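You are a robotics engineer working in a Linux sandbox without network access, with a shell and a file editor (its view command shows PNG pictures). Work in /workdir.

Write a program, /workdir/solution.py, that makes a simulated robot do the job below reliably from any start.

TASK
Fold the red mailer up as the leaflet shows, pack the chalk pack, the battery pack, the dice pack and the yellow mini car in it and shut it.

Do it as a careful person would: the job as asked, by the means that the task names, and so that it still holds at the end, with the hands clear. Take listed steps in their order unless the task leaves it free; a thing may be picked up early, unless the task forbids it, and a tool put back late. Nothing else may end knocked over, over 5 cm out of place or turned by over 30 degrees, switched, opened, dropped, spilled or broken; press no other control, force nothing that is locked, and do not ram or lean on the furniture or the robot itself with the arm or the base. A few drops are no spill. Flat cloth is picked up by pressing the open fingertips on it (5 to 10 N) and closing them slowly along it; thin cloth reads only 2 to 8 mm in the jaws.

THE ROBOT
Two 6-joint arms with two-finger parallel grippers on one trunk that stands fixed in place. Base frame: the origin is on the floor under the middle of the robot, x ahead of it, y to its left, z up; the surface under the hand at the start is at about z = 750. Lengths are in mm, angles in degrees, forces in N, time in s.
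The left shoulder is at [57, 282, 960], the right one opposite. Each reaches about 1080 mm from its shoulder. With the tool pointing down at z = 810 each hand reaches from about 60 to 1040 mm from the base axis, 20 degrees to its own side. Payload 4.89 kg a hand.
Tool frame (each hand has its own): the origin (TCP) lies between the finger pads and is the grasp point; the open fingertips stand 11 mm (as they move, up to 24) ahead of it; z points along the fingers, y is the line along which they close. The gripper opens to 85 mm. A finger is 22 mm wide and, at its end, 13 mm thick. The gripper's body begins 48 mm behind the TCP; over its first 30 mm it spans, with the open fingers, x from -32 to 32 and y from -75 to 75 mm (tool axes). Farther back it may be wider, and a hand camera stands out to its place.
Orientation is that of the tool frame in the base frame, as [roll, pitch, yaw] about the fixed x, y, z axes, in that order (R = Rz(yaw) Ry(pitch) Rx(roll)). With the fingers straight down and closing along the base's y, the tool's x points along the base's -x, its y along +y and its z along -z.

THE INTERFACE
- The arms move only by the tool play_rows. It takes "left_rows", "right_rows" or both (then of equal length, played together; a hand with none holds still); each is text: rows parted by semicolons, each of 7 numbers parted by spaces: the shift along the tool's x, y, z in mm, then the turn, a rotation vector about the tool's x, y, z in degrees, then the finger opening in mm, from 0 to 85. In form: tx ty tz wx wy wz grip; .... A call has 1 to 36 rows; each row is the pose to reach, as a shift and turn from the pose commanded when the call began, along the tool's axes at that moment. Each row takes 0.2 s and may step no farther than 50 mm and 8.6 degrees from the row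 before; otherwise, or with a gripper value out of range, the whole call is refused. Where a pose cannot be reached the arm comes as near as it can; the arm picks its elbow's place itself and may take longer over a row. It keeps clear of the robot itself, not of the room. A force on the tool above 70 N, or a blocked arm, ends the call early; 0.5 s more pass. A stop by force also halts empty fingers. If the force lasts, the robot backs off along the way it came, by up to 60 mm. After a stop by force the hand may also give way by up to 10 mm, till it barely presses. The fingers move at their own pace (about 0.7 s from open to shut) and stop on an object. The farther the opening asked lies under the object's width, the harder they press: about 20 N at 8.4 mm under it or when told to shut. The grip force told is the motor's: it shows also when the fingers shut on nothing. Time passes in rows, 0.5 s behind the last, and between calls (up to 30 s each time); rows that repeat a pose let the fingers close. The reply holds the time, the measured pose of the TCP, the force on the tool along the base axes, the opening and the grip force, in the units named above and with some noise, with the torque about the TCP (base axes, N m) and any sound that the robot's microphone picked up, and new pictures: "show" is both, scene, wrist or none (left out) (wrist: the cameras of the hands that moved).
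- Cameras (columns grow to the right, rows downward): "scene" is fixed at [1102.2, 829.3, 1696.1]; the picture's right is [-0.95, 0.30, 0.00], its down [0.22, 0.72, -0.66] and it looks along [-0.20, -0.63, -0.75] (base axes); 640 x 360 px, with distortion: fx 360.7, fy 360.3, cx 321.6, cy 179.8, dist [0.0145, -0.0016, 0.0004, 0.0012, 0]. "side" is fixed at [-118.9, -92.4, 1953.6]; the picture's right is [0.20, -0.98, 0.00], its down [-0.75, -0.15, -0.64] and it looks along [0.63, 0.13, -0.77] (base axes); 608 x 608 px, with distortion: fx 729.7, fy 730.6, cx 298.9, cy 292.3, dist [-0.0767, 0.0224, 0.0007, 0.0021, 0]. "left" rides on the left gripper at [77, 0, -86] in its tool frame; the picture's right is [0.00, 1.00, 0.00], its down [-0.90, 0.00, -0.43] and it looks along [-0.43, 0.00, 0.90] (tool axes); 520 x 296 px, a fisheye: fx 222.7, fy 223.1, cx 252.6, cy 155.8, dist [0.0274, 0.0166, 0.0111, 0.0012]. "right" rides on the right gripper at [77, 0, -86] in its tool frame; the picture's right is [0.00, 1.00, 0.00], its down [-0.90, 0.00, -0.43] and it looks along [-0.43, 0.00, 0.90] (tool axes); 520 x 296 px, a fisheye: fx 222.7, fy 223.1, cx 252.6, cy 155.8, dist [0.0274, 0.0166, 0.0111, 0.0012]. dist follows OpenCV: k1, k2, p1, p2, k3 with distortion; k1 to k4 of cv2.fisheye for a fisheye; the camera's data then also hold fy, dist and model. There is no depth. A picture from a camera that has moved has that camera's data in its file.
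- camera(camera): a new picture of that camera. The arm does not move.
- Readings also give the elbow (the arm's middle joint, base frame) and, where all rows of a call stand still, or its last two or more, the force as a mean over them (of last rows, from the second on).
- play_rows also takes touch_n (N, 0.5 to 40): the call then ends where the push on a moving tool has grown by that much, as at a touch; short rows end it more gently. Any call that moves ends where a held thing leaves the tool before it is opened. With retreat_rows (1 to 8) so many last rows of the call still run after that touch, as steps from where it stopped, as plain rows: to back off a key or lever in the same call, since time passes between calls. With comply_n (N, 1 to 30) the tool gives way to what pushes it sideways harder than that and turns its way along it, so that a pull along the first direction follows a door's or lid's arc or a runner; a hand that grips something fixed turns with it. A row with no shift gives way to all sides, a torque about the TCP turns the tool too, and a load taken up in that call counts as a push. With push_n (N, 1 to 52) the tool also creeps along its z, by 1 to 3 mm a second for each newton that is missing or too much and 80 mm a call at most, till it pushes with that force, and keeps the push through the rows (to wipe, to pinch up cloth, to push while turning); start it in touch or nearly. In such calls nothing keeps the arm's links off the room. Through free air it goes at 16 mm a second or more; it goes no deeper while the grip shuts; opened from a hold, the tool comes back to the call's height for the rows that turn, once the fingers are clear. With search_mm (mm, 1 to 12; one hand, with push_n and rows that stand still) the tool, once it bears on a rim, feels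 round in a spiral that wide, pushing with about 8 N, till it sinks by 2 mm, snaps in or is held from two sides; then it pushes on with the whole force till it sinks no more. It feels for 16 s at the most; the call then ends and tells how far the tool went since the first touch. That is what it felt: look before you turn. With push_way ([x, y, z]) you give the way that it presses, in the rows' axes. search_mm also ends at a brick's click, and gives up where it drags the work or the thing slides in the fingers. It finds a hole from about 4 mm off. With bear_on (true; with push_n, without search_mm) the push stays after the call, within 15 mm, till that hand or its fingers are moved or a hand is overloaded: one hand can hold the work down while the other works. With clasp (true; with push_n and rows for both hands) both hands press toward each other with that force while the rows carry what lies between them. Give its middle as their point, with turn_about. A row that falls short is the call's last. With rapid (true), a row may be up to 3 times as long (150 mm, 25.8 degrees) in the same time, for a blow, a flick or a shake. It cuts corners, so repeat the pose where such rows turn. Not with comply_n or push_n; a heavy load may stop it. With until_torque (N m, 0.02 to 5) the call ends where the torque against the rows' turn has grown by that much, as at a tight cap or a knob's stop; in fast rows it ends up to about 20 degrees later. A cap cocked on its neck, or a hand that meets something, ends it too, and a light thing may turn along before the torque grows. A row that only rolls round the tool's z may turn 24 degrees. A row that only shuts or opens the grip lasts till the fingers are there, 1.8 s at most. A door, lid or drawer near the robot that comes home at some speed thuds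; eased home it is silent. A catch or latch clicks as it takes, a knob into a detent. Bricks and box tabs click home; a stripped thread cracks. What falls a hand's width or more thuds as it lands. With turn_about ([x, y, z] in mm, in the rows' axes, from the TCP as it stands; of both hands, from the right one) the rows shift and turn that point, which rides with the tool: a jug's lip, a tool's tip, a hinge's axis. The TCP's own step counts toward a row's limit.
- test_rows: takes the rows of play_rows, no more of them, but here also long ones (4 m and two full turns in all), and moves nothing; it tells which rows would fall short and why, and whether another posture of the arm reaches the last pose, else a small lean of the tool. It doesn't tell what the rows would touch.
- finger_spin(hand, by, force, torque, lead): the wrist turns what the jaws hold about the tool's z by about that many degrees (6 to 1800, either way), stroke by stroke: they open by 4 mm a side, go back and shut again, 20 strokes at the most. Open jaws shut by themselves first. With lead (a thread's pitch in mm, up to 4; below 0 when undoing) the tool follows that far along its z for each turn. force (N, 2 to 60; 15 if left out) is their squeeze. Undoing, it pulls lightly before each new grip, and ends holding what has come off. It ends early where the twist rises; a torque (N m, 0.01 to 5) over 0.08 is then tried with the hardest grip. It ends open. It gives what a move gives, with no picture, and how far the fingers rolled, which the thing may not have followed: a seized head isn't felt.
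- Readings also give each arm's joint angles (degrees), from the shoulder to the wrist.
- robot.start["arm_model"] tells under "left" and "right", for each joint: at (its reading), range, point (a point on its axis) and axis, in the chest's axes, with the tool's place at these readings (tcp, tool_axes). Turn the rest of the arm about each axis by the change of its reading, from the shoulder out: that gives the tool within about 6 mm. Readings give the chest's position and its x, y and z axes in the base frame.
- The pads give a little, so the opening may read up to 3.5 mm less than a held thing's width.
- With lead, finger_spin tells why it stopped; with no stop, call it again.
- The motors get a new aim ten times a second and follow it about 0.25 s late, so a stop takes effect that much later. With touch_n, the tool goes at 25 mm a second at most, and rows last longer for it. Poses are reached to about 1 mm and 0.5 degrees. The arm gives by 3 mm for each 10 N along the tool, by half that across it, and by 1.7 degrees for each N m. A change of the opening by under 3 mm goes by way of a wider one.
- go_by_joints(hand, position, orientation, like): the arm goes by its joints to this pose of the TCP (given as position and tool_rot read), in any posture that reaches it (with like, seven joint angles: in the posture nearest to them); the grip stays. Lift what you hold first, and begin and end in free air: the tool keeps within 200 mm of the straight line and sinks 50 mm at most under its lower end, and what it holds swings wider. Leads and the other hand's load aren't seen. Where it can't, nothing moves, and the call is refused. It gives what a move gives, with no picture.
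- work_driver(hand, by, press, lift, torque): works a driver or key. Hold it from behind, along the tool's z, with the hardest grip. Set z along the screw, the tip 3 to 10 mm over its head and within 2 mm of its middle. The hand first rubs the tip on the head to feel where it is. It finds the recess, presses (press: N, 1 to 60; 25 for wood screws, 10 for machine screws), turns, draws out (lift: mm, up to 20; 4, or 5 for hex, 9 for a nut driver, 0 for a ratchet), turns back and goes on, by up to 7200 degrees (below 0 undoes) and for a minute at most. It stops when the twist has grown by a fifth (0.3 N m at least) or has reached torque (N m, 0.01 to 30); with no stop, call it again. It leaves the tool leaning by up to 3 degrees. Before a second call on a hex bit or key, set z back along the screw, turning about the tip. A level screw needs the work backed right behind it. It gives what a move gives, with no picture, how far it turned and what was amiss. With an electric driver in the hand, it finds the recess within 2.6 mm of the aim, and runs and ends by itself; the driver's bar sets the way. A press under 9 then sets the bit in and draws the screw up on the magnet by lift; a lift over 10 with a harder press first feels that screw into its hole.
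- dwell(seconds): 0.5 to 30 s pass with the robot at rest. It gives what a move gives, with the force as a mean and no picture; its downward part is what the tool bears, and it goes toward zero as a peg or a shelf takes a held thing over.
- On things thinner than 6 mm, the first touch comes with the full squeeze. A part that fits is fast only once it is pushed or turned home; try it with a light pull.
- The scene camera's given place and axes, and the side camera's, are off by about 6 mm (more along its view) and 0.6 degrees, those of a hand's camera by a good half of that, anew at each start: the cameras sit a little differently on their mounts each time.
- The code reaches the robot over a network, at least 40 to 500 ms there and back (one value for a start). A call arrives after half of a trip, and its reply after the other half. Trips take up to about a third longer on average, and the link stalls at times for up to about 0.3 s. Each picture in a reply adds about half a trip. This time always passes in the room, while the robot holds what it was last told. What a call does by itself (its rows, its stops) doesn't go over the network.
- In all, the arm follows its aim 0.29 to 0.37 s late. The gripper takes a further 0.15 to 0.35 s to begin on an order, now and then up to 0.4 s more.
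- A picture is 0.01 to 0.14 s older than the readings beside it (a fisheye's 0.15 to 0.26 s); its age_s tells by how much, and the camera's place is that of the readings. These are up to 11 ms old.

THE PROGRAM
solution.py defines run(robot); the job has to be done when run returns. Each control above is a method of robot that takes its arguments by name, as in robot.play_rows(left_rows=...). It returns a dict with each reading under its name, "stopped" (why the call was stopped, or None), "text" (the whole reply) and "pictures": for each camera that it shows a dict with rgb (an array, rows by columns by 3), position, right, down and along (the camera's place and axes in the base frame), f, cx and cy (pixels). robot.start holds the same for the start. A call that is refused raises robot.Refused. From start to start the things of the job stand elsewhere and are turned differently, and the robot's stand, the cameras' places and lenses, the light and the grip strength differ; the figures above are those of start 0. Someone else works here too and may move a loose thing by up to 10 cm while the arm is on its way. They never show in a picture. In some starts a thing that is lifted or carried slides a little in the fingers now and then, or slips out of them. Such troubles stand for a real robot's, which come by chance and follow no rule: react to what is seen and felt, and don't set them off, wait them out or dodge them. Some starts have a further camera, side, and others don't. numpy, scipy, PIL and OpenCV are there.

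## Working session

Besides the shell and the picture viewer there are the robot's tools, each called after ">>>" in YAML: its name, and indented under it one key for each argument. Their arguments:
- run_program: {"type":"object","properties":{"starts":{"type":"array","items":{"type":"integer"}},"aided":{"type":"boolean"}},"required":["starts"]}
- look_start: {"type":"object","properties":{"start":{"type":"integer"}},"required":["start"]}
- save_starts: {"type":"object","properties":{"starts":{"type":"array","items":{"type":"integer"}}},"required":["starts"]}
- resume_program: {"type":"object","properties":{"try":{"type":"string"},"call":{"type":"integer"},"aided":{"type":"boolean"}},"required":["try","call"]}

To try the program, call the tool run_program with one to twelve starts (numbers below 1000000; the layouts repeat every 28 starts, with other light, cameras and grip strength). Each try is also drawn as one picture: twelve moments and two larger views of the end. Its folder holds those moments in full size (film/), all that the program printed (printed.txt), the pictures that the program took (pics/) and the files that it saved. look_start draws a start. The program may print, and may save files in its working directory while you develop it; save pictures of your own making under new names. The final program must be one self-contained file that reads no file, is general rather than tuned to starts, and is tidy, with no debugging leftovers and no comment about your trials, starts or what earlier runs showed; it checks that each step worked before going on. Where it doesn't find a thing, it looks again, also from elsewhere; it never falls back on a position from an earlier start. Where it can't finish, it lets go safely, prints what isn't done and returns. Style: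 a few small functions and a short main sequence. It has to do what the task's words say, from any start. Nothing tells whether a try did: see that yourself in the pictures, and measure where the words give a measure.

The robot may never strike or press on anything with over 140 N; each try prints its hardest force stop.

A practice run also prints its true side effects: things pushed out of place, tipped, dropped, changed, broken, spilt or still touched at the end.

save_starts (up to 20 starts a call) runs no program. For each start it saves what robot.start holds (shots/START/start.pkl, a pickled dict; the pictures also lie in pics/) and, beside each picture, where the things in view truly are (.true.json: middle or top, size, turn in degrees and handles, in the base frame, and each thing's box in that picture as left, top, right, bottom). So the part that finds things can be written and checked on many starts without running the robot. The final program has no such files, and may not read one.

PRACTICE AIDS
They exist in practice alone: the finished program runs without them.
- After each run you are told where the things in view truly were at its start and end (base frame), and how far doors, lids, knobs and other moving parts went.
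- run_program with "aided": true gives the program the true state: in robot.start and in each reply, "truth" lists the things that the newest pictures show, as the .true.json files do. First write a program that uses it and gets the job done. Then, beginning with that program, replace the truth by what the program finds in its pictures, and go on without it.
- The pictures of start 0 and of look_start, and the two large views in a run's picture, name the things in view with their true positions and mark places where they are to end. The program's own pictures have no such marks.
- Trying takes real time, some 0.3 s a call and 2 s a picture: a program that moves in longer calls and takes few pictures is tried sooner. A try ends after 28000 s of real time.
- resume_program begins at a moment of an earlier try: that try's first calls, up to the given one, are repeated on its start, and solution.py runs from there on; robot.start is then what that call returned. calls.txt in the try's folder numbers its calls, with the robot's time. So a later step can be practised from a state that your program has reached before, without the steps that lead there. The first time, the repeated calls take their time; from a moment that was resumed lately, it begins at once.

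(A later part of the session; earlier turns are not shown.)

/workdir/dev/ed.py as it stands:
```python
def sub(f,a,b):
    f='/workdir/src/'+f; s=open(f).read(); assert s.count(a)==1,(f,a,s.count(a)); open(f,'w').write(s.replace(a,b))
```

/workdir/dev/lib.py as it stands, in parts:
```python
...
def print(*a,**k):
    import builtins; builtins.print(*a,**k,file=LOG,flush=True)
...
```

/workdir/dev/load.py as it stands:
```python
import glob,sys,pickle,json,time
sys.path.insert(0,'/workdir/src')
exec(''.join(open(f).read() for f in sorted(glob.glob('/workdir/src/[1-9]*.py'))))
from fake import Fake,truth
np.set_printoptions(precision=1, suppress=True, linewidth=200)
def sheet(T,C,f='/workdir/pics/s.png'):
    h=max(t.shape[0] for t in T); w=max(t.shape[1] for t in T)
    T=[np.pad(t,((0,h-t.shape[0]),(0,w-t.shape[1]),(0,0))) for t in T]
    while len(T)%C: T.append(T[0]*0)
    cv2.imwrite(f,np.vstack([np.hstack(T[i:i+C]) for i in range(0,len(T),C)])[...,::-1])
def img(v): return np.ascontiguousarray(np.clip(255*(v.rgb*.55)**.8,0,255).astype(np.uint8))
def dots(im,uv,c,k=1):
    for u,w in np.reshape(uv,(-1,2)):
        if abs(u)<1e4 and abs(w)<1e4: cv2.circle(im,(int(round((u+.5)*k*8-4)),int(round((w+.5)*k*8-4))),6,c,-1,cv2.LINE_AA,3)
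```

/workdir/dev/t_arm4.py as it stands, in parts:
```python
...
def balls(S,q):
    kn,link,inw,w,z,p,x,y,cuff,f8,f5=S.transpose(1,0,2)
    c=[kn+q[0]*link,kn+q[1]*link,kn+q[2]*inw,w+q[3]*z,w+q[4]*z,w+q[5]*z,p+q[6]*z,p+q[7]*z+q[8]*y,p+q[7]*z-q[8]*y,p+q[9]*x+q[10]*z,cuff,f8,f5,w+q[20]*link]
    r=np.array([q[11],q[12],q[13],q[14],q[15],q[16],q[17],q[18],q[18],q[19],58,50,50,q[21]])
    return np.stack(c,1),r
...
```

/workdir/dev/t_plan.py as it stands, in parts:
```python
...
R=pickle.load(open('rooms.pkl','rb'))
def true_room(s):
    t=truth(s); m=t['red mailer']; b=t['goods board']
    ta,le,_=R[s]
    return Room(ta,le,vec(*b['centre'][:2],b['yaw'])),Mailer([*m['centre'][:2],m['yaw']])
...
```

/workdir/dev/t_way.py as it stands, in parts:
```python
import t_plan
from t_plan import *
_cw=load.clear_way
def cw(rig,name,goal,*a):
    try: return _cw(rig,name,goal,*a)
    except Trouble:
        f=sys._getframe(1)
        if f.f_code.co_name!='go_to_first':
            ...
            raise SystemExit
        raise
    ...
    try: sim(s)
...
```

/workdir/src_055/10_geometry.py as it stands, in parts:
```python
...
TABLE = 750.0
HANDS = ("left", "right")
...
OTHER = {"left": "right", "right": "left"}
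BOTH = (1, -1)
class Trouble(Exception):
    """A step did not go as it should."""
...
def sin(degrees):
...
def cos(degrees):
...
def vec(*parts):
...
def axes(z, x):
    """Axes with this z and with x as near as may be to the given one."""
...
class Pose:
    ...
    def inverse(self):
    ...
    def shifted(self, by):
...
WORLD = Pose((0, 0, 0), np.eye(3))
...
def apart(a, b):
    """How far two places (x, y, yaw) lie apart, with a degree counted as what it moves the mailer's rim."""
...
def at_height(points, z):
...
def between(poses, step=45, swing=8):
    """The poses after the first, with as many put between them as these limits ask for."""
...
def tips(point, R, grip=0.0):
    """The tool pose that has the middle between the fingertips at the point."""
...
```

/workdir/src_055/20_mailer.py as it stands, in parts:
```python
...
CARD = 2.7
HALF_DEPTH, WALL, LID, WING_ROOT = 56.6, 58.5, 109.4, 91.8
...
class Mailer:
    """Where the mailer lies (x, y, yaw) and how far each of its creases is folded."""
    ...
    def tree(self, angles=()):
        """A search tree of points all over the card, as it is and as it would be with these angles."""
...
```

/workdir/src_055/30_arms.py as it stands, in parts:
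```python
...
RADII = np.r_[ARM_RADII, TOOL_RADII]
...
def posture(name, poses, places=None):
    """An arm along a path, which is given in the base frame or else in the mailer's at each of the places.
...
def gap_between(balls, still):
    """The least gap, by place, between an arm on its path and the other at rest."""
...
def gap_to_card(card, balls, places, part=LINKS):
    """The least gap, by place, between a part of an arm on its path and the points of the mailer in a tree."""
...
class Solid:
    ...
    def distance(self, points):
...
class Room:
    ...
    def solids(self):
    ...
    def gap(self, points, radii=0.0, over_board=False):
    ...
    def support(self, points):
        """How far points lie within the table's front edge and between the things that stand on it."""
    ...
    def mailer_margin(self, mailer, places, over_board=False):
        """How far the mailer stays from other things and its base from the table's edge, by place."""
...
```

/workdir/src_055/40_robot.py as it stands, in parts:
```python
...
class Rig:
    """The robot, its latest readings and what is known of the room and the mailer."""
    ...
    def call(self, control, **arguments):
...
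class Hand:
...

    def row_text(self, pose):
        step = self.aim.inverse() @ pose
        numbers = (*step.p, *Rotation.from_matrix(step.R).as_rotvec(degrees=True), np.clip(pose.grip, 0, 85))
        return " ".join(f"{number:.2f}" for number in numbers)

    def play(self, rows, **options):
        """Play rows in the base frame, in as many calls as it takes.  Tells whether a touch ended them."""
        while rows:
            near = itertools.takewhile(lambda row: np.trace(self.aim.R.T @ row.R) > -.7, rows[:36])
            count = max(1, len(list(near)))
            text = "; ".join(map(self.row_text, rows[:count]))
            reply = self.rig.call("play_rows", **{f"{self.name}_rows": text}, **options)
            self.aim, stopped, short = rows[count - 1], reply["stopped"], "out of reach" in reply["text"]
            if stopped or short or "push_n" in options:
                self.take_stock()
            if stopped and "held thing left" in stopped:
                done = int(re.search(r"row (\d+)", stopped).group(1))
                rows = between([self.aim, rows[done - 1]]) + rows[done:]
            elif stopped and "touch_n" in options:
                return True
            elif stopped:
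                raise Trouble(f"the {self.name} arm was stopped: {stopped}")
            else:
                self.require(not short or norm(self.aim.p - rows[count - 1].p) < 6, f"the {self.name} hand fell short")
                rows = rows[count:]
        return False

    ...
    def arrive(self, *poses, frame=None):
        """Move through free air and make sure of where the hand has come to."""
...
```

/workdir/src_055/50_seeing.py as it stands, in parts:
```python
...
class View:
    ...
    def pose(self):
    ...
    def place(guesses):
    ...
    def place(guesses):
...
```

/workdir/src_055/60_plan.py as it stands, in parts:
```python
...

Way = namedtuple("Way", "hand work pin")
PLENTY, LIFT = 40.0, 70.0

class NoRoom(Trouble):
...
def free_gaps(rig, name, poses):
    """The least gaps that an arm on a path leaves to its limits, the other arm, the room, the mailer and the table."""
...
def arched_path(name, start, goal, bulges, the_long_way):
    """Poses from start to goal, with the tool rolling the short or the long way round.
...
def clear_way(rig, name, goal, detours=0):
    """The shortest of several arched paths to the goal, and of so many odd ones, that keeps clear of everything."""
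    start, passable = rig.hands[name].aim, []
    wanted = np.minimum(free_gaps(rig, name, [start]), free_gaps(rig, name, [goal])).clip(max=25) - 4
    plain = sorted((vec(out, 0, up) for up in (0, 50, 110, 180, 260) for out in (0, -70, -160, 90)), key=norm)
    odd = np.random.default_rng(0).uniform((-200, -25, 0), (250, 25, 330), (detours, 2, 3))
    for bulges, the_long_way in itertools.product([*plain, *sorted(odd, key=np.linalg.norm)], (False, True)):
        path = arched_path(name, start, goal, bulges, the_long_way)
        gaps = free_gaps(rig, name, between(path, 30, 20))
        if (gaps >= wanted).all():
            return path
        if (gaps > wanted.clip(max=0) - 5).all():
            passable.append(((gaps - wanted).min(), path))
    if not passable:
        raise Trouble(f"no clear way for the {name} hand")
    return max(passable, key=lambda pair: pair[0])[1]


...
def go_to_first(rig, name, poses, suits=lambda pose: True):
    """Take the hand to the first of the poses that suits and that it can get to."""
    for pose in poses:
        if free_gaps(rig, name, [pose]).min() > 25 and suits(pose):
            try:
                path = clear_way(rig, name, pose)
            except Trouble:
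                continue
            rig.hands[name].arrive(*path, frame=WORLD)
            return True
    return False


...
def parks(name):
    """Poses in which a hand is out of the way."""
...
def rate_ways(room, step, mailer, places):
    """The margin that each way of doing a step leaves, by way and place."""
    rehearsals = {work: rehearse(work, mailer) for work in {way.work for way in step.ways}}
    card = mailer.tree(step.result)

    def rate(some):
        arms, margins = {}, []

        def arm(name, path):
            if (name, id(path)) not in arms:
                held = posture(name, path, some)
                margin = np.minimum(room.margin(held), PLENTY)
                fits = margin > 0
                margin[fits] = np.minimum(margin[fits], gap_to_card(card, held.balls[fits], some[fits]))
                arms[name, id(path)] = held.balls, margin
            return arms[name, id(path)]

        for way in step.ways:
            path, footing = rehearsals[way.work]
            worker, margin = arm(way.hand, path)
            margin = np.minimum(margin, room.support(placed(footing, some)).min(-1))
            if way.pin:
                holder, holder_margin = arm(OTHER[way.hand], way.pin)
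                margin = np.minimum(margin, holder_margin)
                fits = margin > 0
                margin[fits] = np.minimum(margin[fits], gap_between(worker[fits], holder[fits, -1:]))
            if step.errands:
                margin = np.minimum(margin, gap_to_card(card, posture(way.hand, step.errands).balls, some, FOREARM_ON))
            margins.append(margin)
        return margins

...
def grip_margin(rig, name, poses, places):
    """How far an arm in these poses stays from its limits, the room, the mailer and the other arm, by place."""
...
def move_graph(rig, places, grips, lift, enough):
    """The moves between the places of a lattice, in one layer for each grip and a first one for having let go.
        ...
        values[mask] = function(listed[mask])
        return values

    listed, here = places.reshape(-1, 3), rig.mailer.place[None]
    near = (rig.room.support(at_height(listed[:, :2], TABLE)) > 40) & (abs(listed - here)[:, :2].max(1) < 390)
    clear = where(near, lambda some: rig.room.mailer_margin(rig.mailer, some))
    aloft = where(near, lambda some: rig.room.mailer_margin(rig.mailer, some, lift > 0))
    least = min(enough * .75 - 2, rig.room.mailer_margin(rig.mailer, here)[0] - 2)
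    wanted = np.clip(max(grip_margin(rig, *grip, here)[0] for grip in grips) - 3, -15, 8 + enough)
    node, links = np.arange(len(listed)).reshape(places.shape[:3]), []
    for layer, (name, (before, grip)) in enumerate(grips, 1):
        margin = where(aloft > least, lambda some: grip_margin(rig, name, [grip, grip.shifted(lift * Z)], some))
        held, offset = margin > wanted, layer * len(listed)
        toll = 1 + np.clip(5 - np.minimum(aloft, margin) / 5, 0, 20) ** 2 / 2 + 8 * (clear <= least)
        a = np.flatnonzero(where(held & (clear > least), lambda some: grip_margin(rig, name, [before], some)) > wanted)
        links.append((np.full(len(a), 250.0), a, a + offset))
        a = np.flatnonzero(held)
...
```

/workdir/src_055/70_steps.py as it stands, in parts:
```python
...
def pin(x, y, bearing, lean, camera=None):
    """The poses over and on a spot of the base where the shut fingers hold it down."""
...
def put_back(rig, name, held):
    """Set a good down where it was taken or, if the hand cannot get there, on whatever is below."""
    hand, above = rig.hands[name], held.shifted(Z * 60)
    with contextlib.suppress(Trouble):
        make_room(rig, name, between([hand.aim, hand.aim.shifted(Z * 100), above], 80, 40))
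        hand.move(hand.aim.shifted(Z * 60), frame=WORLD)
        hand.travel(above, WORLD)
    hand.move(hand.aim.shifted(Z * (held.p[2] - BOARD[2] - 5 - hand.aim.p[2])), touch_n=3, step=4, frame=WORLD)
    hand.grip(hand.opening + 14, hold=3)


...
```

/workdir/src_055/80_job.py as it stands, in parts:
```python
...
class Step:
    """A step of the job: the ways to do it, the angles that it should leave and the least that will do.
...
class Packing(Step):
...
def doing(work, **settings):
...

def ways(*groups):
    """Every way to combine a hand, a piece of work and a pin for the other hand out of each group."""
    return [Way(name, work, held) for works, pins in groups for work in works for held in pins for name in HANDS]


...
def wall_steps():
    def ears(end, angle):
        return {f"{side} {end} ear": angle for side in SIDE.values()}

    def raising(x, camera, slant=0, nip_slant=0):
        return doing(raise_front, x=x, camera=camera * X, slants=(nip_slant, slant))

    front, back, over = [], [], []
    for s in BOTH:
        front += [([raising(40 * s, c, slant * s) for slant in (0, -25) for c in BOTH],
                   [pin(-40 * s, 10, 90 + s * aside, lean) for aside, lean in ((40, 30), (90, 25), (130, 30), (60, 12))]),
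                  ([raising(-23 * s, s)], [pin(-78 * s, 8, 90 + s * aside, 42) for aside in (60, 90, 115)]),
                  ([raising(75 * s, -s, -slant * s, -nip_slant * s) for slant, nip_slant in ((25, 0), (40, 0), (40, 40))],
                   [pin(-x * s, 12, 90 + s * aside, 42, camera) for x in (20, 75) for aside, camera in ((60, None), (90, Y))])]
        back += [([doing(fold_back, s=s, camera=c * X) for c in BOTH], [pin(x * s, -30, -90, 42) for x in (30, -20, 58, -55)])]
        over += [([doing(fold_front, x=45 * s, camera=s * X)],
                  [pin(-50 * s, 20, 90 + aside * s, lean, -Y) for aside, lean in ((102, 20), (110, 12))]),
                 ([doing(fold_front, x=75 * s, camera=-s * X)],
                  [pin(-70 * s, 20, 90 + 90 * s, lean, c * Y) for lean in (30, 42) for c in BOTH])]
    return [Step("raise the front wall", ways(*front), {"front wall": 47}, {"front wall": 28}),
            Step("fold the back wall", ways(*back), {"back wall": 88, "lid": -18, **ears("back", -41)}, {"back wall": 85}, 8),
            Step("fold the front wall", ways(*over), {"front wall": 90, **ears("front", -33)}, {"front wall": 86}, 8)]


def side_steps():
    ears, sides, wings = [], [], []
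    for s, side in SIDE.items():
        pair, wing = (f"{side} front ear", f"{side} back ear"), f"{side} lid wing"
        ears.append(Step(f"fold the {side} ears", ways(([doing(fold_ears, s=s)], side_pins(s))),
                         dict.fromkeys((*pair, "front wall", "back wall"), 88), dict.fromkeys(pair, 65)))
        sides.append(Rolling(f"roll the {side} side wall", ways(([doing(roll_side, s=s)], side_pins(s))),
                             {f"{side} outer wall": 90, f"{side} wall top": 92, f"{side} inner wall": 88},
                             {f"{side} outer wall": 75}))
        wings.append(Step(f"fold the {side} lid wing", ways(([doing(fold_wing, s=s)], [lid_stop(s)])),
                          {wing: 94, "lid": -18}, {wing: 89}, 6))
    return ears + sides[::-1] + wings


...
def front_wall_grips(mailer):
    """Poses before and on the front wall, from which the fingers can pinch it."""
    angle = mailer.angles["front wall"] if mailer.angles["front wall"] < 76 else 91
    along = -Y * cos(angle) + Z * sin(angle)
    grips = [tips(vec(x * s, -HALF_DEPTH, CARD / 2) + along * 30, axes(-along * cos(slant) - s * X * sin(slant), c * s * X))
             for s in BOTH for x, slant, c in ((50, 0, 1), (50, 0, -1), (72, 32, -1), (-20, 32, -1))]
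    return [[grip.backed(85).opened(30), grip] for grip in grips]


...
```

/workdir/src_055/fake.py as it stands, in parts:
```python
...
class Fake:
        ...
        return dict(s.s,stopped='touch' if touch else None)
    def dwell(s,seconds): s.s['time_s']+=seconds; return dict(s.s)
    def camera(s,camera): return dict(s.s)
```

```bash
cd /workdir/dev; cat ed.py; cat > /tmp/e.py <<'E'
from ed import sub
sub('40_robot.py','''    def row_text(self, pose):
        step = self.aim.inverse() @ pose
        numbers = (*step.p, *Rotation.from_matrix(step.R).as_rotvec(degrees=True), np.clip(pose.grip, 0, 85))
        return " ".join(f"{number:.2f}" for number in numbers)
''','''    def one_call(self, rows):
        """How many of the rows fit in one call, and that call's argument."""
        steps = [self.aim.inverse() @ row for row in rows[:36]]
        count = max(1, len(list(itertools.takewhile(lambda step: np.trace(step.R) > -.7, steps))))
        table = [(*step.p, *Rotation.from_matrix(step.R).as_rotvec(degrees=True), np.clip(step.grip, 0, 85)) for step in steps]
        return count, {f"{self.name}_rows": "; ".join(" ".join(f"{number:.2f}" for number in row) for row in table[:count])}

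    def can_follow(self, path):
        """Whether the robot itself finds the path clear of its body and of the other arm."""
        return "would meet" not in self.rig.robot.test_rows(**self.one_call(path)[1])["text"]
''')
sub('40_robot.py','''            near = itertools.takewhile(lambda row: np.trace(self.aim.R.T @ row.R) > -.7, rows[:36])
            count = max(1, len(list(near)))
            text = "; ".join(map(self.row_text, rows[:count]))
            reply = self.rig.call("play_rows", **{f"{self.name}_rows": text}, **options)
''','''            count, text = self.one_call(rows)
            reply = self.rig.call("play_rows", **text, **options)
''')
sub('60_plan.py','''    start, passable = rig.hands[name].aim, []
    wanted = np.minimum(free_gaps(rig, name, [start]), free_gaps(rig, name, [goal])).clip(max=25) - 4
''','''    hand, passable = rig.hands[name], []
    wanted = np.minimum(free_gaps(rig, name, [hand.aim]), free_gaps(rig, name, [goal])).clip(max=25) - 4
''')
sub('60_plan.py','''        path = arched_path(name, start, goal, bulges, the_long_way)
        gaps = free_gaps(rig, name, between(path, 30, 20))
        if (gaps >= wanted).all():
            return path
        if (gaps > wanted.clip(max=0) - 5).all():
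            passable.append(((gaps - wanted).min(), path))
    if not passable:
        raise Trouble(f"no clear way for the {name} hand")
    return max(passable, key=lambda pair: pair[0])[1]
''','''        path = arched_path(name, hand.aim, goal, bulges, the_long_way)
        gaps = free_gaps(rig, name, between(path, 30, 20))
        if (gaps >= wanted).all():
            if hand.can_follow(path[1:]):
                return path
        elif (gaps > wanted.clip(max=0) - 5).all():
            passable.append(((wanted - gaps).max(), path))
    for _, path in sorted(passable, key=lambda pair: pair[0])[:8]:
        if hand.can_follow(path[1:]):
            return path
    raise Trouble(f"no clear way for the {name} hand")
''')
sub('60_plan.py','''            try:
                path = clear_way(rig, name, pose)
            except Trouble:
                continue
            rig.hands[name].arrive(*path, frame=WORLD)
            return True
''','''            with contextlib.suppress(Trouble):
                rig.hands[name].arrive(*clear_way(rig, name, pose), frame=WORLD)
                return True
''')
sub('60_plan.py','Way = namedtuple("Way", "hand work pin")\nPLENTY, LIFT = 40.0, 70.0','PLENTY, SCANT, LIFT = 40.0, 13.0, 70.0\nWay = namedtuple("Way", "hand work pin worth", defaults=[PLENTY])')
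sub('60_plan.py','            margins.append(margin)\n','            margins.append(np.minimum(margin, way.worth))\n')
sub('60_plan.py','"""The margin that each way of doing a step leaves, by way and place."""','"""The margin that each way of doing a step leaves, by way and place.  It counts only up to the way\'s worth."""')
sub('80_job.py','''def ways(*groups):
    """Every way to combine a hand, a piece of work and a pin for the other hand out of each group."""
    return [Way(name, work, held) for works, pins in groups for work in works for held in pins for name in HANDS]
''','''def ways(*groups, worth=PLENTY):
    """Every way to combine a hand, a piece of work and a pin for the other hand out of each group."""
    return [Way(name, work, held, worth) for works, pins in groups for work in works for held in pins for name in HANDS]
''')
s=open('/workdir/src/80_job.py').read()
a=s.index('    front, back, over = [], [], []'); b=s.index('def side_steps')
s=s[:a]+'''    front, back, over = [], [], []
    for s in BOTH:
        front += ways(([raising(40 * s, c, slant * s) for slant in (0, -25) for c in BOTH],
                       [pin(-40 * s, 10, 90 + s * aside, lean) for aside, lean in ((40, 30), (90, 25), (130, 30), (60, 12))]),
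                      ([raising(-23 * s, s)], [pin(-78 * s, 8, 90 + s * aside, 42) for aside in (60, 90, 115)]))
        front += ways(([raising(75 * s, -s, -slant * s, -nip_slant * s) for slant, nip_slant in ((25, 0), (40, 0), (40, 40))],
                       [pin(-20 * s, 12, 90 + s * aside, 42, camera) for aside, camera in ((60, None), (90, Y))]), worth=SCANT)
        back += ways(([doing(fold_back, s=s, camera=c * X) for c in BOTH], [pin(x * s, -30, -90, 42) for x in (30, -20, 58, -55)]))
        over += ways(([doing(fold_front, x=45 * s, camera=s * X)],
                      [pin(-50 * s, 20, 90 + aside * s, lean, -Y) for aside, lean in ((102, 20), (110, 12))]))
        over += ways(([doing(fold_front, x=75 * s, camera=-s * X)],
                      [pin(-70 * s, 20, 90 + 90 * s, lean, -Y) for lean in (30, 42)]), worth=SCANT)
    return [Step("raise the front wall", front, {"front wall": 47}, {"front wall": 28}),
            Step("fold the back wall", back, {"back wall": 88, "lid": -18, **ears("back", -41)}, {"back wall": 85}, 8),
            Step("fold the front wall", over, {"front wall": 90, **ears("front", -33)}, {"front wall": 86}, 8)]


'''+s[b:]
open('/workdir/src/80_job.py','w').write(s)
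sub('fake.py','    def dwell(','    def test_rows(s,**a): return dict(text="every row is in reach")\n    def dwell(')
E
PYTHONPATH=. python /tmp/e.py; export OMP_NUM_THREADS=1; (timeout 550 python t_way.py 2 14 > /tmp/a1.txt 2>&1 &  timeout 550 python t_way.py 11 12 > /tmp/a2.txt 2>&1 ; wait); cat /tmp/a1.txt /tmp/a2.txt
```

```text
def sub(f,a,b):
    f='/workdir/src/'+f; s=open(f).read(); assert s.count(a)==1,(f,a,s.count(a)); open(f,'w').write(s.replace(a,b))
2 [325. 569. -87.] edge 125 0l13 {l6 r2^ r3} ->[445. 469. -27.] 1l29 {l3} ->[345. 449.  83.] 2l13 3l35 {l4} ->[665. 289. -77.] 4l37 5l37 {l6} ->[385. 509. -97.] 6r18 7r32 {l6} ->[305. 389. -97.] 8l30 {l6} ->[485. 449. -87.] 9l18 10l40 11l38 12l37 13l34 {l7} ->[565. 469. -67.] 14l40 cpu 205 sim 1184 mem 152
14 [340. 437. -83.] edge 140 {l3} ->[420. 517. -83.] 0l13 !1 there is no room for it !1 there is no room for it !1 there is no room for it FAIL cpu 31 sim 115 mem 152
11 [354. 506. -97.] edge 137 0l13 {l6 r3 r1} ->[514. 466.  13.] 1l33 2l13 {l4} ->[474. 586. -87.] 3r40 {l7} ->[634. 346. -77.] 4l21 5l31 6r20 {r3} ->[354. 386. -97.] 7r32 8l32 {r3} ->[454. 366. -97.] 9l18 {r3} ->[394. 366. -27.] 10r40 11r40 12r40 13r40 14l16 cpu 157 sim 1078 mem 146
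12 [431. 515.  48.] edge 227 0l18 {l1^} ->[451. 575.  18.] 1l24 {l1} ->[351. 375.  88.] 2l13 3l32 4r15 5r16 {l7} ->[391. 395. 268.] 6r32 7r32 8l21 {l2} ->[391. 275. 468.] 9l18 10l27 11l28 12l21 13l27 14l32 cpu 105 sim 1072 mem 152
```

```bash
cd /workdir/dev; export OMP_NUM_THREADS=1; cat t_grips.py; cat > t_14.py <<'E'
from t_plan import *
rig=Rig(Fake(14)); rig.room,m=true_room(14); print(rig.room.table,rig.room.leaflet,rig.room.board)
steps=wall_steps()
rig.mailer=Mailer((420,517,-83),{'front wall':47})
G=list(itertools.product(HANDS,front_wall_grips(rig.mailer)))
for pl in ((420,517,-83),(440,517,-83),(460,517,-83),(420,537,-83),(420,557,-83),(440,557,-83),(400,557,-83),(460,557,-83)):
    P=vec(*pl)[None]
    print(pl,'clear %.0f'%rig.room.mailer_margin(rig.mailer,P)[0],'s0 %.0f'%rate_ways(rig.room,steps[0],Mailer(pl),P).max(),np.array([min(99,grip_margin(rig,n,g+[g[1].shifted(LIFT*Z)],P)[0]) for n,g in G]).round())
E
python t_14.py
```

```text
from t_plan import *
def show(s,angles,places):
    rig=Rig(Fake(s)); rig.room,rig.mailer=true_room(s); rig.mailer.angles.update(angles); flat=not angles
    P=np.array([rig.mailer.place+d for d in places]); print(s,angles,P.round().tolist())
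    for name in HANDS:
        for k,(b,g) in enumerate(flat_grips() if flat else front_wall_grips(rig.mailer)):
            a=posture(name,[g],P); parked=posture(OTHER[name],parks(OTHER[name])[1::2]).balls[0]
            print(' ',name,k,'before',grip_margin(rig,name,[b],P),'grip',grip_margin(rig,name,[g],P),'slack',a.slack[:,0],'lift',grip_margin(rig,name,[g.shifted(70*Z)],P))
show(14,{},[(0,0,0),(0,80,0),(60,80,0),(120,80,0)])
show(2,{'front wall':47},[(0,0,0),(60,0,0),(120,0,0)])
show(14,{'front wall':47},[(60,80,0),(120,80,0)])
[200.  426.8 -89.9] [507.3 912.6 -96.1] [564. 177.  75.]
(420, 517, -83) clear 8 s0 13 [-235. -235.  -45. -465.  -75.  -75.   19.  -32.  -81.  -81.  -10.  -53.  -40.  -40. -251. -159.]
(440, 517, -83) clear 5 s0 13 [-240. -240.  -36.  -72.  -90.  -90.   22.  -28.  -80.  -80.  -11.  -42.  -43.  -43. -251. -159.]
(460, 517, -83) clear 1 s0 13 [-348. -348.  -27.  -62. -100.  -90.   26.  -23.  -81.  -81.  -11.  -26.  -46.  -46. -252. -160.]
(420, 537, -83) clear -10 s0 13 [-200. -200.  -55. -391.  -90.  -90.   25.  -20.  -83.  -83.  -16.  -47.  -60.  -60. -271. -179.]
(420, 557, -83) clear -30 s0 13 [-171. -171.  -63. -606.  -89.  -89.   40.   -9.  -74.  -74.  -25.  -54.  -80.  -80. -291. -199.]
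(440, 557, -83) clear -32 s0 14 [-185. -166.  -52. -429. -100.  -76.   45.   -5.  -78.  -78.  -14.  -46.  -82.  -82. -291. -200.]
(400, 557, -83) clear -28 s0 13 [-157. -157.  -76. -477.  -81.  -81.   40.  -12.  -80.  -80.  -38.  -71.  -78.  -78. -291. -199.]
(460, 557, -83) clear -34 s0 13 [-273. -226.  -41.  -70. -100.  -62.   49.   -1.  -78.  -78.  -11.  -37.  -85.  -85. -292. -200.]
```

>>> look_start:
  start: 14

```text
time_s: 0.0
left_position: [452.1, 485.8, 1034.0]
left_tool_rot: [-180.0, 0.0, 180.0]
left_wrist_force: [-0.6, -0.3, 0.5]
left_wrist_torque: [-0.05, 0.02, 0.01]
left_opening: 85.6
left_grasp_force: 0.1
left_joint angles: [-29.2, -14.4, 0.0, 118.5, 104.1, 90.0, -29.2]
left_elbow: [-27.3, 361.7, 1371.4]
right_position: [559.7, 35.2, 1025.3]
right_tool_rot: [-180.0, 0.1, 180.0]
right_wrist_force: [-0.1, -0.5, -0.3]
right_wrist_torque: [0.0, -0.03, -0.01]
right_opening: 85.4
right_grasp_force: 0.0
right_joint angles: [30.9, 24.8, 0.0, 76.8, 101.6, 90.0, 30.9]
right_elbow: [208.0, -322.4, 1346.4]
chest position: [-0.0, -0.1, 960.1]
chest axes: [[1.0, 0.0, 0.0], [0.0, 1.0, 0.0], [0.0, 0.0, 1.0]]
pictures: runs/057_start14/pics/000_scene.png, runs/057_start14/pics/000_right.png, runs/057_start14/pics/000_left.png, runs/057_start14/pics/000_side.png
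```

```bash
cd /workdir/dev; export OMP_NUM_THREADS=1; cat > t_14.py <<'E'
from t_plan import *
rig=Rig(Fake(14)); rig.room,m=true_room(14)
steps=wall_steps()
rig.mailer=Mailer((420,517,-83),{'front wall':47})
G=list(itertools.product(HANDS,front_wall_grips(rig.mailer)))
offsets, turns = np.arange(-400, 401, 20), np.arange(-180, 180, 10)
places = np.stack(np.meshgrid(offsets, offsets, turns, indexing="ij"), -1) + rig.mailer.place
L=places.reshape(-1,3); start=apart(L,rig.mailer.place).argmin()
for en in (8,0):
    eff,bef=sparse.csgraph.dijkstra(move_graph(rig,places,G,LIFT,en),False,start,True)
    n=len(L); E=eff.reshape(-1,n)
    print(en,'reach per layer',np.isfinite(E).sum(1))
    r=np.isfinite(E[0]); print(' landings',r.sum(),L[r].min(0),L[r].max(0))
    print(L[r][np.argsort(L[r][:,2])][::max(1,r.sum()//40)].round().tolist())
clear=rig.room.mailer_margin(rig.mailer,L[(rig.room.support(at_height(L[:,:2],TABLE))>40)])
C=L[(rig.room.support(at_height(L[:,:2],TABLE))>40)][clear>0]
mg=rate_ways(rig.room,steps[1],rig.mailer,C).max(0); ok=mg>4
print('step1 feasible',ok.sum())
for p,q in zip(C[ok],mg[ok]):
    gm=np.array([grip_margin(rig,nm,g+[g[1].shifted(LIFT*Z)],p[None])[0] for nm,g in G])
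    if p[1]>200: print(p.round(),'%.0f'%q,'clear %.0f'%rig.room.mailer_margin(rig.mailer,p[None])[0],[(i,int(x)) for i,x in enumerate(gm) if x>0])
E
python t_14.py | head -70
```

```text
8 reach per layer [ 52   0   0   0   0   2   2 599 689   0   0   0   0   0   0   0   0]
 landings 52 [ 300.  457. -113.] [440. 597. -83.]
[[340.0, 497.0, -113.0], [340.0, 517.0, -113.0], [340.0, 557.0, -113.0], [360.0, 497.0, -113.0], [340.0, 577.0, -113.0], [340.0, 597.0, -113.0], [340.0, 537.0, -113.0], [380.0, 497.0, -113.0], [400.0, 477.0, -113.0], [420.0, 477.0, -113.0], [340.0, 477.0, -103.0], [320.0, 537.0, -103.0], [320.0, 577.0, -103.0], [340.0, 497.0, -103.0], [340.0, 557.0, -103.0], [320.0, 477.0, -103.0], [360.0, 477.0, -103.0], [360.0, 497.0, -103.0], [360.0, 517.0, -103.0], [340.0, 577.0, -103.0], [340.0, 537.0, -103.0], [340.0, 517.0, -103.0], [380.0, 557.0, -103.0], [400.0, 477.0, -103.0], [360.0, 537.0, -103.0], [380.0, 537.0, -103.0], [380.0, 517.0, -103.0], [380.0, 497.0, -103.0], [380.0, 477.0, -103.0], [320.0, 557.0, -103.0], [320.0, 517.0, -103.0], [320.0, 497.0, -103.0], [420.0, 477.0, -103.0], [360.0, 557.0, -103.0], [400.0, 457.0, -103.0], [340.0, 517.0, -93.0], [360.0, 517.0, -93.0], [300.0, 517.0, -93.0], [320.0, 557.0, -93.0], [320.0, 537.0, -93.0], [300.0, 537.0, -93.0], [300.0, 557.0, -93.0], [340.0, 537.0, -93.0], [340.0, 557.0, -93.0], [320.0, 517.0, -93.0], [380.0, 517.0, -93.0], [360.0, 537.0, -93.0], [360.0, 557.0, -93.0], [400.0, 537.0, -93.0], [380.0, 537.0, -93.0], [420.0, 517.0, -83.0], [440.0, 517.0, -83.0]]
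0 reach per layer [ 193 1044  990  831  820  790  902  826  965    0    0    0    0    0    0    0    0]
 landings 193 [ 300.  457. -223.] [560. 637. -83.]
[[440.0, 477.0, -223.0], [440.0, 537.0, -223.0], [460.0, 617.0, -223.0], [420.0, 597.0, -213.0], [420.0, 637.0, -213.0], [460.0, 577.0, -213.0], [460.0, 537.0, -213.0], [420.0, 557.0, -213.0], [440.0, 557.0, -203.0], [440.0, 537.0, -203.0], [400.0, 537.0, -203.0], [400.0, 577.0, -203.0], [460.0, 597.0, -203.0], [480.0, 577.0, -203.0], [420.0, 617.0, -193.0], [400.0, 597.0, -193.0], [540.0, 557.0, -193.0], [520.0, 577.0, -193.0], [480.0, 577.0, -193.0], [460.0, 617.0, -193.0], [440.0, 577.0, -183.0], [500.0, 577.0, -183.0], [480.0, 597.0, -183.0], [540.0, 557.0, -183.0], [460.0, 577.0, -173.0], [540.0, 557.0, -173.0], [480.0, 577.0, -173.0], [560.0, 537.0, -163.0], [500.0, 537.0, -153.0], [440.0, 477.0, -113.0], [360.0, 517.0, -113.0], [340.0, 597.0, -113.0], [400.0, 477.0, -113.0], [400.0, 457.0, -103.0], [340.0, 577.0, -103.0], [380.0, 477.0, -103.0], [340.0, 517.0, -103.0], [360.0, 517.0, -103.0], [320.0, 597.0, -103.0], [320.0, 557.0, -103.0], [420.0, 477.0, -103.0], [340.0, 497.0, -93.0], [380.0, 497.0, -93.0], [400.0, 537.0, -93.0], [320.0, 557.0, -93.0], [300.0, 517.0, -93.0], [420.0, 537.0, -93.0], [340.0, 537.0, -83.0], [460.0, 517.0, -83.0]]
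step1 feasible 78
[420. 417. -23.] 16 clear 3 [(1, 1), (3, 8), (4, 8), (8, 1), (9, 1), (11, 8), (12, 28), (13, 30), (14, 5)]
[420. 417.  -3.] 7 clear 3 [(0, 1), (1, 1), (4, 30), (5, 30), (8, 1), (9, 1), (12, 30), (13, 30), (15, 10)]
[420. 417.  27.] 5 clear 7 [(0, 1), (1, 1), (6, 1), (8, 1), (9, 1), (14, 1)]
[420. 437.  17.] 5 clear 0 [(0, 1), (1, 1), (4, 1), (5, 1), (6, 34), (8, 1), (9, 1), (12, 1), (13, 1), (14, 6)]
[420. 437.  27.] 4 clear 7 [(0, 11), (1, 11), (3, 6), (4, 1), (5, 1), (6, 6), (8, 11), (9, 11), (12, 1), (13, 1), (14, 6)]
[420. 457.  17.] 6 clear 0 [(0, 6), (1, 6), (3, 4), (4, 1), (5, 1), (6, 25), (8, 6), (9, 6), (11, 4), (12, 1), (13, 1), (14, 7)]
[420. 457.  27.] 4 clear 7 [(0, 31), (1, 31), (3, 25), (4, 1), (5, 1), (6, 11), (8, 31), (9, 31), (12, 1), (13, 1), (14, 11)]
[420. 477.   7.] 9 clear 1 [(0, 4), (1, 4), (2, 30), (3, 6), (4, 15), (5, 15), (8, 4), (9, 4), (10, 1), (11, 6), (12, 15), (13, 15), (15, 1)]
[420. 477.  27.] 4 clear 7 [(0, 50), (1, 50), (3, 42), (4, 1), (5, 1), (6, 16), (7, 3), (8, 46), (9, 50), (12, 1), (13, 1), (14, 16), (15, 3)]
[420. 497.  27.] 5 clear 7 [(0, 58), (1, 50), (3, 42), (4, 2), (5, 2), (6, 21), (7, 23), (8, 41), (9, 41), (12, 2), (13, 2), (14, 21), (15, 19)]
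[420. 517.  27.] 5 clear 7 [(0, 63), (1, 59), (3, 42), (4, 22), (5, 22), (6, 27), (7, 25), (8, 24), (9, 24), (12, 22), (13, 22), (14, 21), (15, 19)]
[420. 517.  37.] 4 clear 2 [(0, 81), (1, 75), (3, 15), (4, 37), (5, 37), (7, 38), (12, 37), (13, 7), (15, 23)]
[420. 537.  27.] 6 clear 7 [(0, 65), (1, 65), (3, 42), (4, 41), (5, 41), (6, 25), (7, 7), (8, 7), (9, 7), (12, 41), (13, 41), (14, 21), (15, 18)]
[440. 377. -13.] 18 clear 3 [(4, 31), (5, 31), (12, 31), (13, 31)]
[440. 377.  -3.] 6 clear 5 [(4, 1), (5, 1), (6, 9), (12, 1), (13, 1)]
[440. 377.  37.] 7 clear 1 [(0, 1), (1, 1), (9, 1)]
[440. 397. -23.] 24 clear 1 [(4, 26), (12, 30), (13, 30), (14, 3)]
[440. 397. -13.] 18 clear 11 [(4, 36), (5, 31), (12, 36), (13, 36)]
[440. 397.  -3.] 12 clear 13 [(4, 6), (5, 6), (12, 6), (13, 6)]
[440. 397.  37.] 12 clear 8 [(0, 5), (1, 5), (9, 5)]
[440. 417. -23.] 24 clear 6 [(4, 17), (12, 30), (13, 30), (14, 3)]
[440. 417. -13.] 18 clear 12 [(4, 41), (5, 15), (7, 1), (12, 41), (13, 41)]
[440. 417.  -3.] 18 clear 10 [(0, 1), (1, 1), (4, 11), (5, 11), (8, 1), (9, 1), (12, 11), (13, 11)]
[440. 417.  27.] 5 clear 13 [(0, 1), (1, 1), (8, 1), (9, 1)]
[440. 417.  37.] 10 clear 11 [(0, 25), (1, 25), (9, 25)]
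[440. 437.  27.] 5 clear 26 [(0, 16), (1, 16), (3, 11), (4, 1), (5, 1), (8, 16), (9, 16), (12, 1), (13, 1)]
[440. 437.  37.] 8 clear 17 [(0, 44), (1, 44), (4, 1), (5, 1), (9, 32), (12, 1)]
[440. 457.  27.] 4 clear 9 [(0, 36), (1, 36), (3, 22), (4, 1), (5, 1), (8, 36), (9, 36), (12, 1), (13, 1)]
[440. 457.  37.] 7 clear 17 [(0, 54), (1, 50), (4, 1), (5, 1), (7, 6), (9, 17), (12, 1), (15, 6)]
[440. 457.  47.] 12 clear 0 [(0, 36), (1, 36), (4, 5), (5, 5), (7, 26), (12, 5), (13, 2), (15, 26)]
[440. 477.  27.] 4 clear 6 [(0, 54), (1, 50), (3, 22), (4, 1), (5, 1), (7, 8), (8, 42), (9, 45), (12, 1), (13, 1), (15, 8)]
[440. 477.  37.] 6 clear 17 [(0, 63), (1, 50), (4, 4), (5, 4), (7, 25), (9, 1), (12, 4), (15, 25)]
[440. 477.  47.] 11 clear 8 [(0, 36), (1, 36), (4, 24), (5, 24), (7, 38), (12, 24), (15, 34)]
[440. 497.  37.] 5 clear 17 [(0, 66), (1, 61), (4, 23), (5, 23), (7, 38), (12, 23), (15, 24)]
[440. 497.  47.] 9 clear 0 [(0, 36), (1, 36), (4, 43), (5, 43), (7, 38), (12, 38), (15, 33)]
[460. 377. -13.] 18 clear 4 [(4, 12), (5, 12), (12, 12), (13, 12)]
[460. 397. -23.] 18 clear 3 [(4, 35), (12, 30), (13, 30), (14, 2)]
[460. 397. -13.] 18 clear 14 [(4, 17), (5, 17), (12, 17), (13, 17)]
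[460. 397.  -3.] 6 clear 14 [(4, 1), (5, 1), (12, 1), (13, 1)]
[460. 397.  37.] 14 clear 3 [(0, 11), (1, 11), (9, 11)]
[460. 417. -23.] 18 clear 4 [(4, 26), (12, 30), (13, 30), (14, 2)]
[460. 417. -13.] 18 clear 10 [(0, 0), (1, 0), (4, 22), (5, 9), (7, 3), (8, 0), (9, 0), (12, 22), (13, 22), (15, 3)]
[460. 417.  -3.] 11 clear 8 [(0, 1), (1, 1), (4, 1), (5, 1), (8, 1), (9, 1), (12, 1), (13, 1)]
[460. 417.  27.] 6 clear 12 [(0, 2), (1, 2), (8, 2), (9, 2)]
[460. 417.  37.] 12 clear 8 [(0, 30), (1, 30), (4, 1), (5, 1), (9, 30), (12, 1)]
[460. 417.  47.] 11 clear 1 [(0, 16), (1, 16), (4, 1), (5, 1), (12, 1), (13, 1)]
[460. 437.  27.] 5 clear 24 [(0, 22), (1, 22), (3, 2), (4, 1), (5, 1), (8, 22), (9, 22), (12, 1), (13, 1)]
[460. 437.  37.] 10 clear 12 [(0, 49), (1, 49), (4, 1), (5, 1), (9, 19), (12, 1)]
[460. 437.  47.] 17 clear 7 [(0, 16), (1, 16), (4, 1), (5, 1), (7, 12), (12, 1), (13, 1), (15, 12)]
[460. 457.  27.] 5 clear 4 [(0, 41), (1, 41), (3, 2), (4, 1), (5, 1), (8, 32), (9, 41), (12, 1), (13, 1)]
[460. 457.  37.] 8 clear 20 [(0, 53), (1, 50), (4, 1), (5, 1), (7, 11), (9, 4), (12, 1), (15, 11)]
[460. 457.  47.] 15 clear 13 [(0, 16), (1, 16), (4, 10), (5, 10), (7, 32), (12, 10), (13, 7), (15, 32)]
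[460. 477.  37.] 7 clear 13 [(0, 53), (1, 50), (4, 9), (5, 9), (7, 30), (12, 9), (15, 26)]
[460. 477.  47.] 13 clear 18 [(0, 16), (1, 16), (4, 29), (5, 29), (7, 38), (12, 29), (13, 2), (15, 35)]
[460. 497.  37.] 6 clear 11 [(0, 53), (1, 53), (4, 28), (5, 28), (7, 38), (12, 28), (15, 25)]
[480. 377. -13.] 11 clear 6 [(4, 1), (5, 1), (12, 1), (13, 1)]
[480. 397. -23.] 13 clear 8 [(4, 27), (12, 27), (13, 27), (14, 1)]
[480. 397. -13.] 16 clear 17 [(4, 1), (5, 1), (12, 1), (13, 1)]
[480. 397.  27.] 9 clear 6 [(0, 1), (1, 1), (8, 1), (9, 1)]
[480. 417. -23.] 15 clear 2 [(4, 32), (12, 32), (13, 32), (14, 1), (15, 1)]
[480. 417. -13.] 18 clear 4 [(1, 1), (4, 3), (5, 3), (8, 1), (9, 1), (12, 3), (13, 3)]
[480. 417.  27.] 7 clear 8 [(0, 7), (1, 7), (4, 0), (5, 0), (8, 7), (9, 7), (12, 0), (13, 0)]
[480. 417.  37.] 13 clear 4 [(0, 33), (1, 33), (4, 1), (5, 1), (9, 20), (12, 1)]
```

View /workdir/runs/057_start14/pics/000_scene.png

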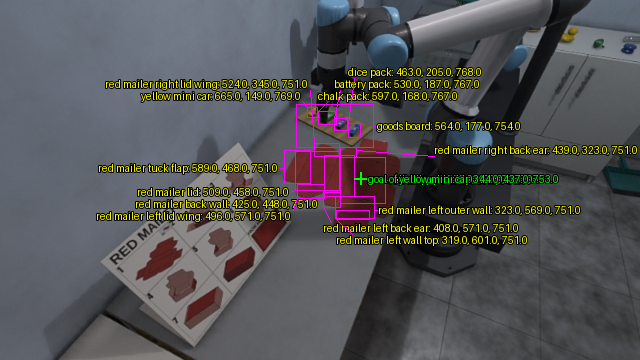

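```bash
cd /workdir/dev; export OMP_NUM_THREADS=1; cat > t_14.py <<'E'
from t_plan import *
rig=Rig(Fake(14)); rig.room,m=true_room(14)
rig.mailer=Mailer((420,517,-83),{'front wall':47})
card=rig.mailer.tree()
def terms(name,g,P):
    a=posture(name,g,P); parked=posture(OTHER[name],parks(OTHER[name])[1::2]).balls[0]
    return vec(a.slack.min(),rig.room.gap(a.balls,RADII).min(),gap_to_card(card,a.balls,P)[0],max(gap_between(a.balls,b[None,None])[0] for b in parked))
def grip(x,slant,c,tilt=0,angle=47):
    along = -Y * cos(angle) + Z * sin(angle)
    return tips(vec(x, -HALF_DEPTH, CARD / 2) + along * 30, axes(-along * cos(slant) - X * sin(slant), c*X))
for pl in ((420,517,-83),(420,477,-83),(420,477,-63),(420,457,-53),(440,437,-43),(440,417,-23)):
    P=vec(*pl)[None]; print(pl,'clear',rig.room.mailer_margin(rig.mailer,P).round(),rig.room.mailer_margin(rig.mailer,P,True).round())
    for name in HANDS:
        res=[]
        for x,slant,c in itertools.product((-72,-20,20,72),(-45,-32,-16,0,16,32,45),BOTH):
            g=grip(x,slant,c); t=terms(name,[g,g.shifted(70*Z)],P); res.append((t.min(),x,slant,c,t))
        res.sort(key=lambda r:-r[0]); print('  ',name,[(x,s,c,t.round().tolist()) for _,x,s,c,t in res[:4]])
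E
python t_14.py | head -70
```

```text
(420, 517, -83) clear [8.] [10.]
   left [(-72, -45, 1, [61.0, 29.0, inf, 648.0]), (-72, -45, -1, [61.0, 29.0, inf, 648.0]), (-20, -45, 1, [32.0, 25.0, inf, 601.0]), (-20, -45, -1, [32.0, 25.0, inf, 601.0])]
   right [(72, 16, 1, [76.0, 31.0, inf, -1.0]), (20, 32, 1, [39.0, -10.0, inf, -4.0]), (72, 32, 1, [38.0, -10.0, inf, 37.0]), (72, 32, -1, [38.0, -10.0, inf, -9.0])]
(420, 477, -83) clear [-19.] [38.]
   left [(-72, -45, 1, [37.0, 21.0, inf, 610.0]), (-72, -45, -1, [37.0, 21.0, inf, 610.0]), (-20, -45, 1, [8.0, 17.0, inf, 557.0]), (-20, -45, -1, [8.0, 17.0, inf, 557.0])]
   right [(72, 16, 1, [76.0, 31.0, inf, 31.0]), (72, 16, -1, [76.0, 31.0, inf, -7.0]), (-20, 32, 1, [39.0, -10.0, inf, -7.0]), (20, 32, 1, [38.0, -10.0, inf, 24.0])]
(420, 477, -63) clear [-23.] [5.]
   left [(20, 45, -1, [34.0, 45.0, inf, 427.0]), (72, 32, -1, [33.0, 43.0, inf, 414.0]), (72, 45, -1, [42.0, 24.0, inf, 409.0]), (-20, 45, 1, [15.0, 36.0, inf, 451.0])]
   right [(72, 0, 1, [87.0, 42.0, inf, 51.0]), (72, 32, -1, [38.0, 29.0, inf, 80.0]), (72, 0, -1, [87.0, 42.0, inf, 22.0]), (20, 16, 1, [67.0, 20.0, inf, 48.0])]
(420, 457, -53) clear [-20.] [9.]
   left [(-20, 45, -1, [47.0, 45.0, inf, 432.0]), (20, 32, -1, [41.0, 42.0, inf, 425.0]), (72, 16, 1, [29.0, 32.0, inf, 418.0]), (72, 16, -1, [29.0, 38.0, inf, 418.0])]
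   right [(72, -16, 1, [85.0, 42.0, inf, 44.0]), (72, -16, -1, [85.0, 42.0, inf, 42.0]), (20, 0, 1, [82.0, 36.0, inf, 55.0]), (72, 0, 1, [80.0, 34.0, inf, 98.0])]
(440, 437, -43) clear [-6.] [5.]
   left [(-20, 32, -1, [64.0, 39.0, inf, 430.0]), (20, 16, -1, [42.0, 38.0, inf, 425.0]), (-72, 45, -1, [63.0, 38.0, inf, 440.0]), (20, 16, 1, [42.0, 32.0, inf, 425.0])]
   right [(20, 16, -1, [68.0, 38.0, inf, 95.0]), (-20, -16, 1, [79.0, 34.0, inf, 34.0]), (20, -16, 1, [77.0, 32.0, inf, 61.0]), (20, -16, -1, [77.0, 32.0, inf, 41.0])]
(440, 417, -23) clear [6.] [6.]
   left [(-72, 16, -1, [51.0, 51.0, inf, 434.0]), (-72, 32, -1, [99.0, 39.0, inf, 432.0]), (-20, 0, -1, [35.0, 41.0, inf, 424.0]), (-72, 45, -1, [136.0, 23.0, inf, 437.0])]
   right [(-72, 16, -1, [74.0, 51.0, inf, 90.0]), (-72, 32, -1, [63.0, 39.0, inf, 122.0]), (-20, 0, 1, [77.0, 34.0, inf, 140.0]), (-20, 0, -1, [77.0, 34.0, inf, 99.0])]
```

```bash
cd /workdir/dev; export OMP_NUM_THREADS=1; cat > /tmp/e.py <<'E'
from ed import sub
sub('80_job.py','(72, 32, -1), (-20, 32, -1))]','(72, 32, -1), (-20, 32, -1), (72, 22, 1))]')
E
PYTHONPATH=. python /tmp/e.py; timeout 550 python t_way.py 14
```

```text
14 [340. 437. -83.] edge 140 {l3} ->[420. 517. -83.] 0l13 !1 there is no room for it !1 there is no room for it !1 there is no room for it FAIL cpu 42 sim 115 mem 137
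```

```bash
cd /workdir/dev; export OMP_NUM_THREADS=1; cat > t_14.py <<'E'
from t_plan import *
rig=Rig(Fake(14)); rig.room,m=true_room(14)
rig.mailer=Mailer((420,517,-83),{'front wall':47})
card=rig.mailer.tree()
def terms(name,g,P):
    a=posture(name,g,P); parked=posture(OTHER[name],parks(OTHER[name])[1::2]).balls[0]
    return vec(a.slack.min(),rig.room.gap(a.balls,RADII).min(),gap_to_card(card,a.balls,P)[0],max(gap_between(a.balls,b[None,None])[0] for b in parked))
G=front_wall_grips(rig.mailer)
for pl in ((420,517,-83),(420,497,-83),(420,477,-83),(420,477,-73),(420,477,-63),(420,457,-63),(420,457,-53),(440,437,-53),(440,437,-43),(440,417,-33),(440,417,-23)):
    P=vec(*pl)[None]; print(pl,'clear',rig.room.mailer_margin(rig.mailer,P).round(),rig.room.mailer_margin(rig.mailer,P,True).round(),'R4 before',terms('right',G[4][:1],P).round(),'grip',terms('right',G[4][1:],P).round(),'lift',terms('right',[G[4][1].shifted(70*Z)],P).round())
E
python t_14.py | head -70
```

```text
(420, 517, -83) clear [8.] [10.] R4 before [122.  26.  inf  28.] grip [63. 16. inf 29.] lift [133.  45.  inf  13.]
(420, 497, -83) clear [-12.] [30.] R4 before [121.  26.  inf  47.] grip [63. 16. inf 49.] lift [133.  45.  inf  29.]
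(420, 477, -83) clear [-19.] [38.] R4 before [121.  26.  inf  67.] grip [62. 16. inf 66.] lift [132.  45.  inf  46.]
(420, 477, -73) clear [-24.] [24.] R4 before [116.  27.  inf 106.] grip [59. 11. inf 99.] lift [129.  69.  inf  80.]
(420, 477, -63) clear [-23.] [5.] R4 before [115.  64.  inf 143.] grip [ 57.   9.  inf 130.] lift [127.  65.  inf 114.]
(420, 457, -63) clear [-31.] [25.] R4 before [115.  64.  inf 159.] grip [ 57.   9.  inf 145.] lift [127.  61.  inf 130.]
(420, 457, -53) clear [-20.] [9.] R4 before [116.  54.  inf 190.] grip [ 58.  23.  inf 174.] lift [128.  54.  inf 161.]
(440, 437, -53) clear [-31.] [26.] R4 before [117.  35.  inf 218.] grip [ 59.  13.  inf 201.] lift [129.  54.  inf 189.]
(440, 437, -43) clear [-6.] [5.] R4 before [121.  32.  inf 246.] grip [ 62.  -4.  inf 229.] lift [132.  54.  inf 215.]
(440, 417, -33) clear [-1.] [12.] R4 before [131.  32.  inf 286.] grip [ 70.  -5.  inf 259.] lift [140.  54.  inf 247.]
(440, 417, -23) clear [6.] [6.] R4 before [111.  32.  inf 306.] grip [ 81.  -5.  inf 275.] lift [123.  54.  inf 264.]
```

```bash
cd /workdir/dev; export OMP_NUM_THREADS=1; cat > /tmp/e.py <<'E'
from ed import sub
sub('80_job.py','(72, 22, 1))]','(72, 18, 1))]')
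sub('60_plan.py','-15, 8 + enough)','-15, 2 * enough)')
E
PYTHONPATH=. python /tmp/e.py; python t_14.py | cut -c1-150 | sed -n '1p;9,11p'; timeout 550 python t_way.py 14
```

```text
(420, 517, -83) clear [8.] [10.] R4 before [133.  29.  inf  12.] grip [72. 26. inf 13.] lift [142.  43.  inf   3.]
(440, 437, -43) clear [-6.] [5.] R4 before [126.  34.  inf 234.] grip [ 67.  -2.  inf 220.] lift [137.  55.  inf 209.]
(440, 417, -33) clear [-1.] [12.] R4 before [134.  34.  inf 274.] grip [ 73.  -4.  inf 252.] lift [143.  55.  inf 241.]
(440, 417, -23) clear [6.] [6.] R4 before [134.  34.  inf 297.] grip [ 81.  -4.  inf 269.] lift [147.  55.  inf 258.]
14 [340. 437. -83.] edge 140 {l3} ->[420. 517. -83.] 0l13 !1 there is no room for it !1 there is no room for it !1 there is no room for it FAIL cpu 39 sim 115 mem 137
```

```bash
cd /workdir/dev; export OMP_NUM_THREADS=1; cat >> t_14.py <<'E'
for pl in ((440,417,-23),(440,397,-23),(440,417,-13),(460,397,-13),(460,417,-13),(480,397,-23)):
  P=vec(*pl)[None]
  for k in (4,):
    b=posture('right',G[k][1:],P).balls[0,0]; d=np.array([s.distance(b)-RADII for s in rig.room.solids()]); i=np.unravel_index(d.argmin(),d.shape); print(pl,i,d.min().round(),b[i[1]].round())
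E
python t_14.py | tail -6
```

```text
(440, 417, -23) (np.int64(3), np.int64(15)) -4.0 [474. 279. 794.]
(440, 397, -23) (np.int64(3), np.int64(15)) -4.0 [474. 259. 794.]
(440, 417, -13) (np.int64(3), np.int64(15)) -2.0 [497. 287. 794.]
(460, 397, -13) (np.int64(3), np.int64(15)) -4.0 [517. 267. 794.]
(460, 417, -13) (np.int64(3), np.int64(17)) -2.0 [521. 231. 814.]
(480, 397, -23) (np.int64(3), np.int64(15)) -4.0 [514. 259. 794.]
```

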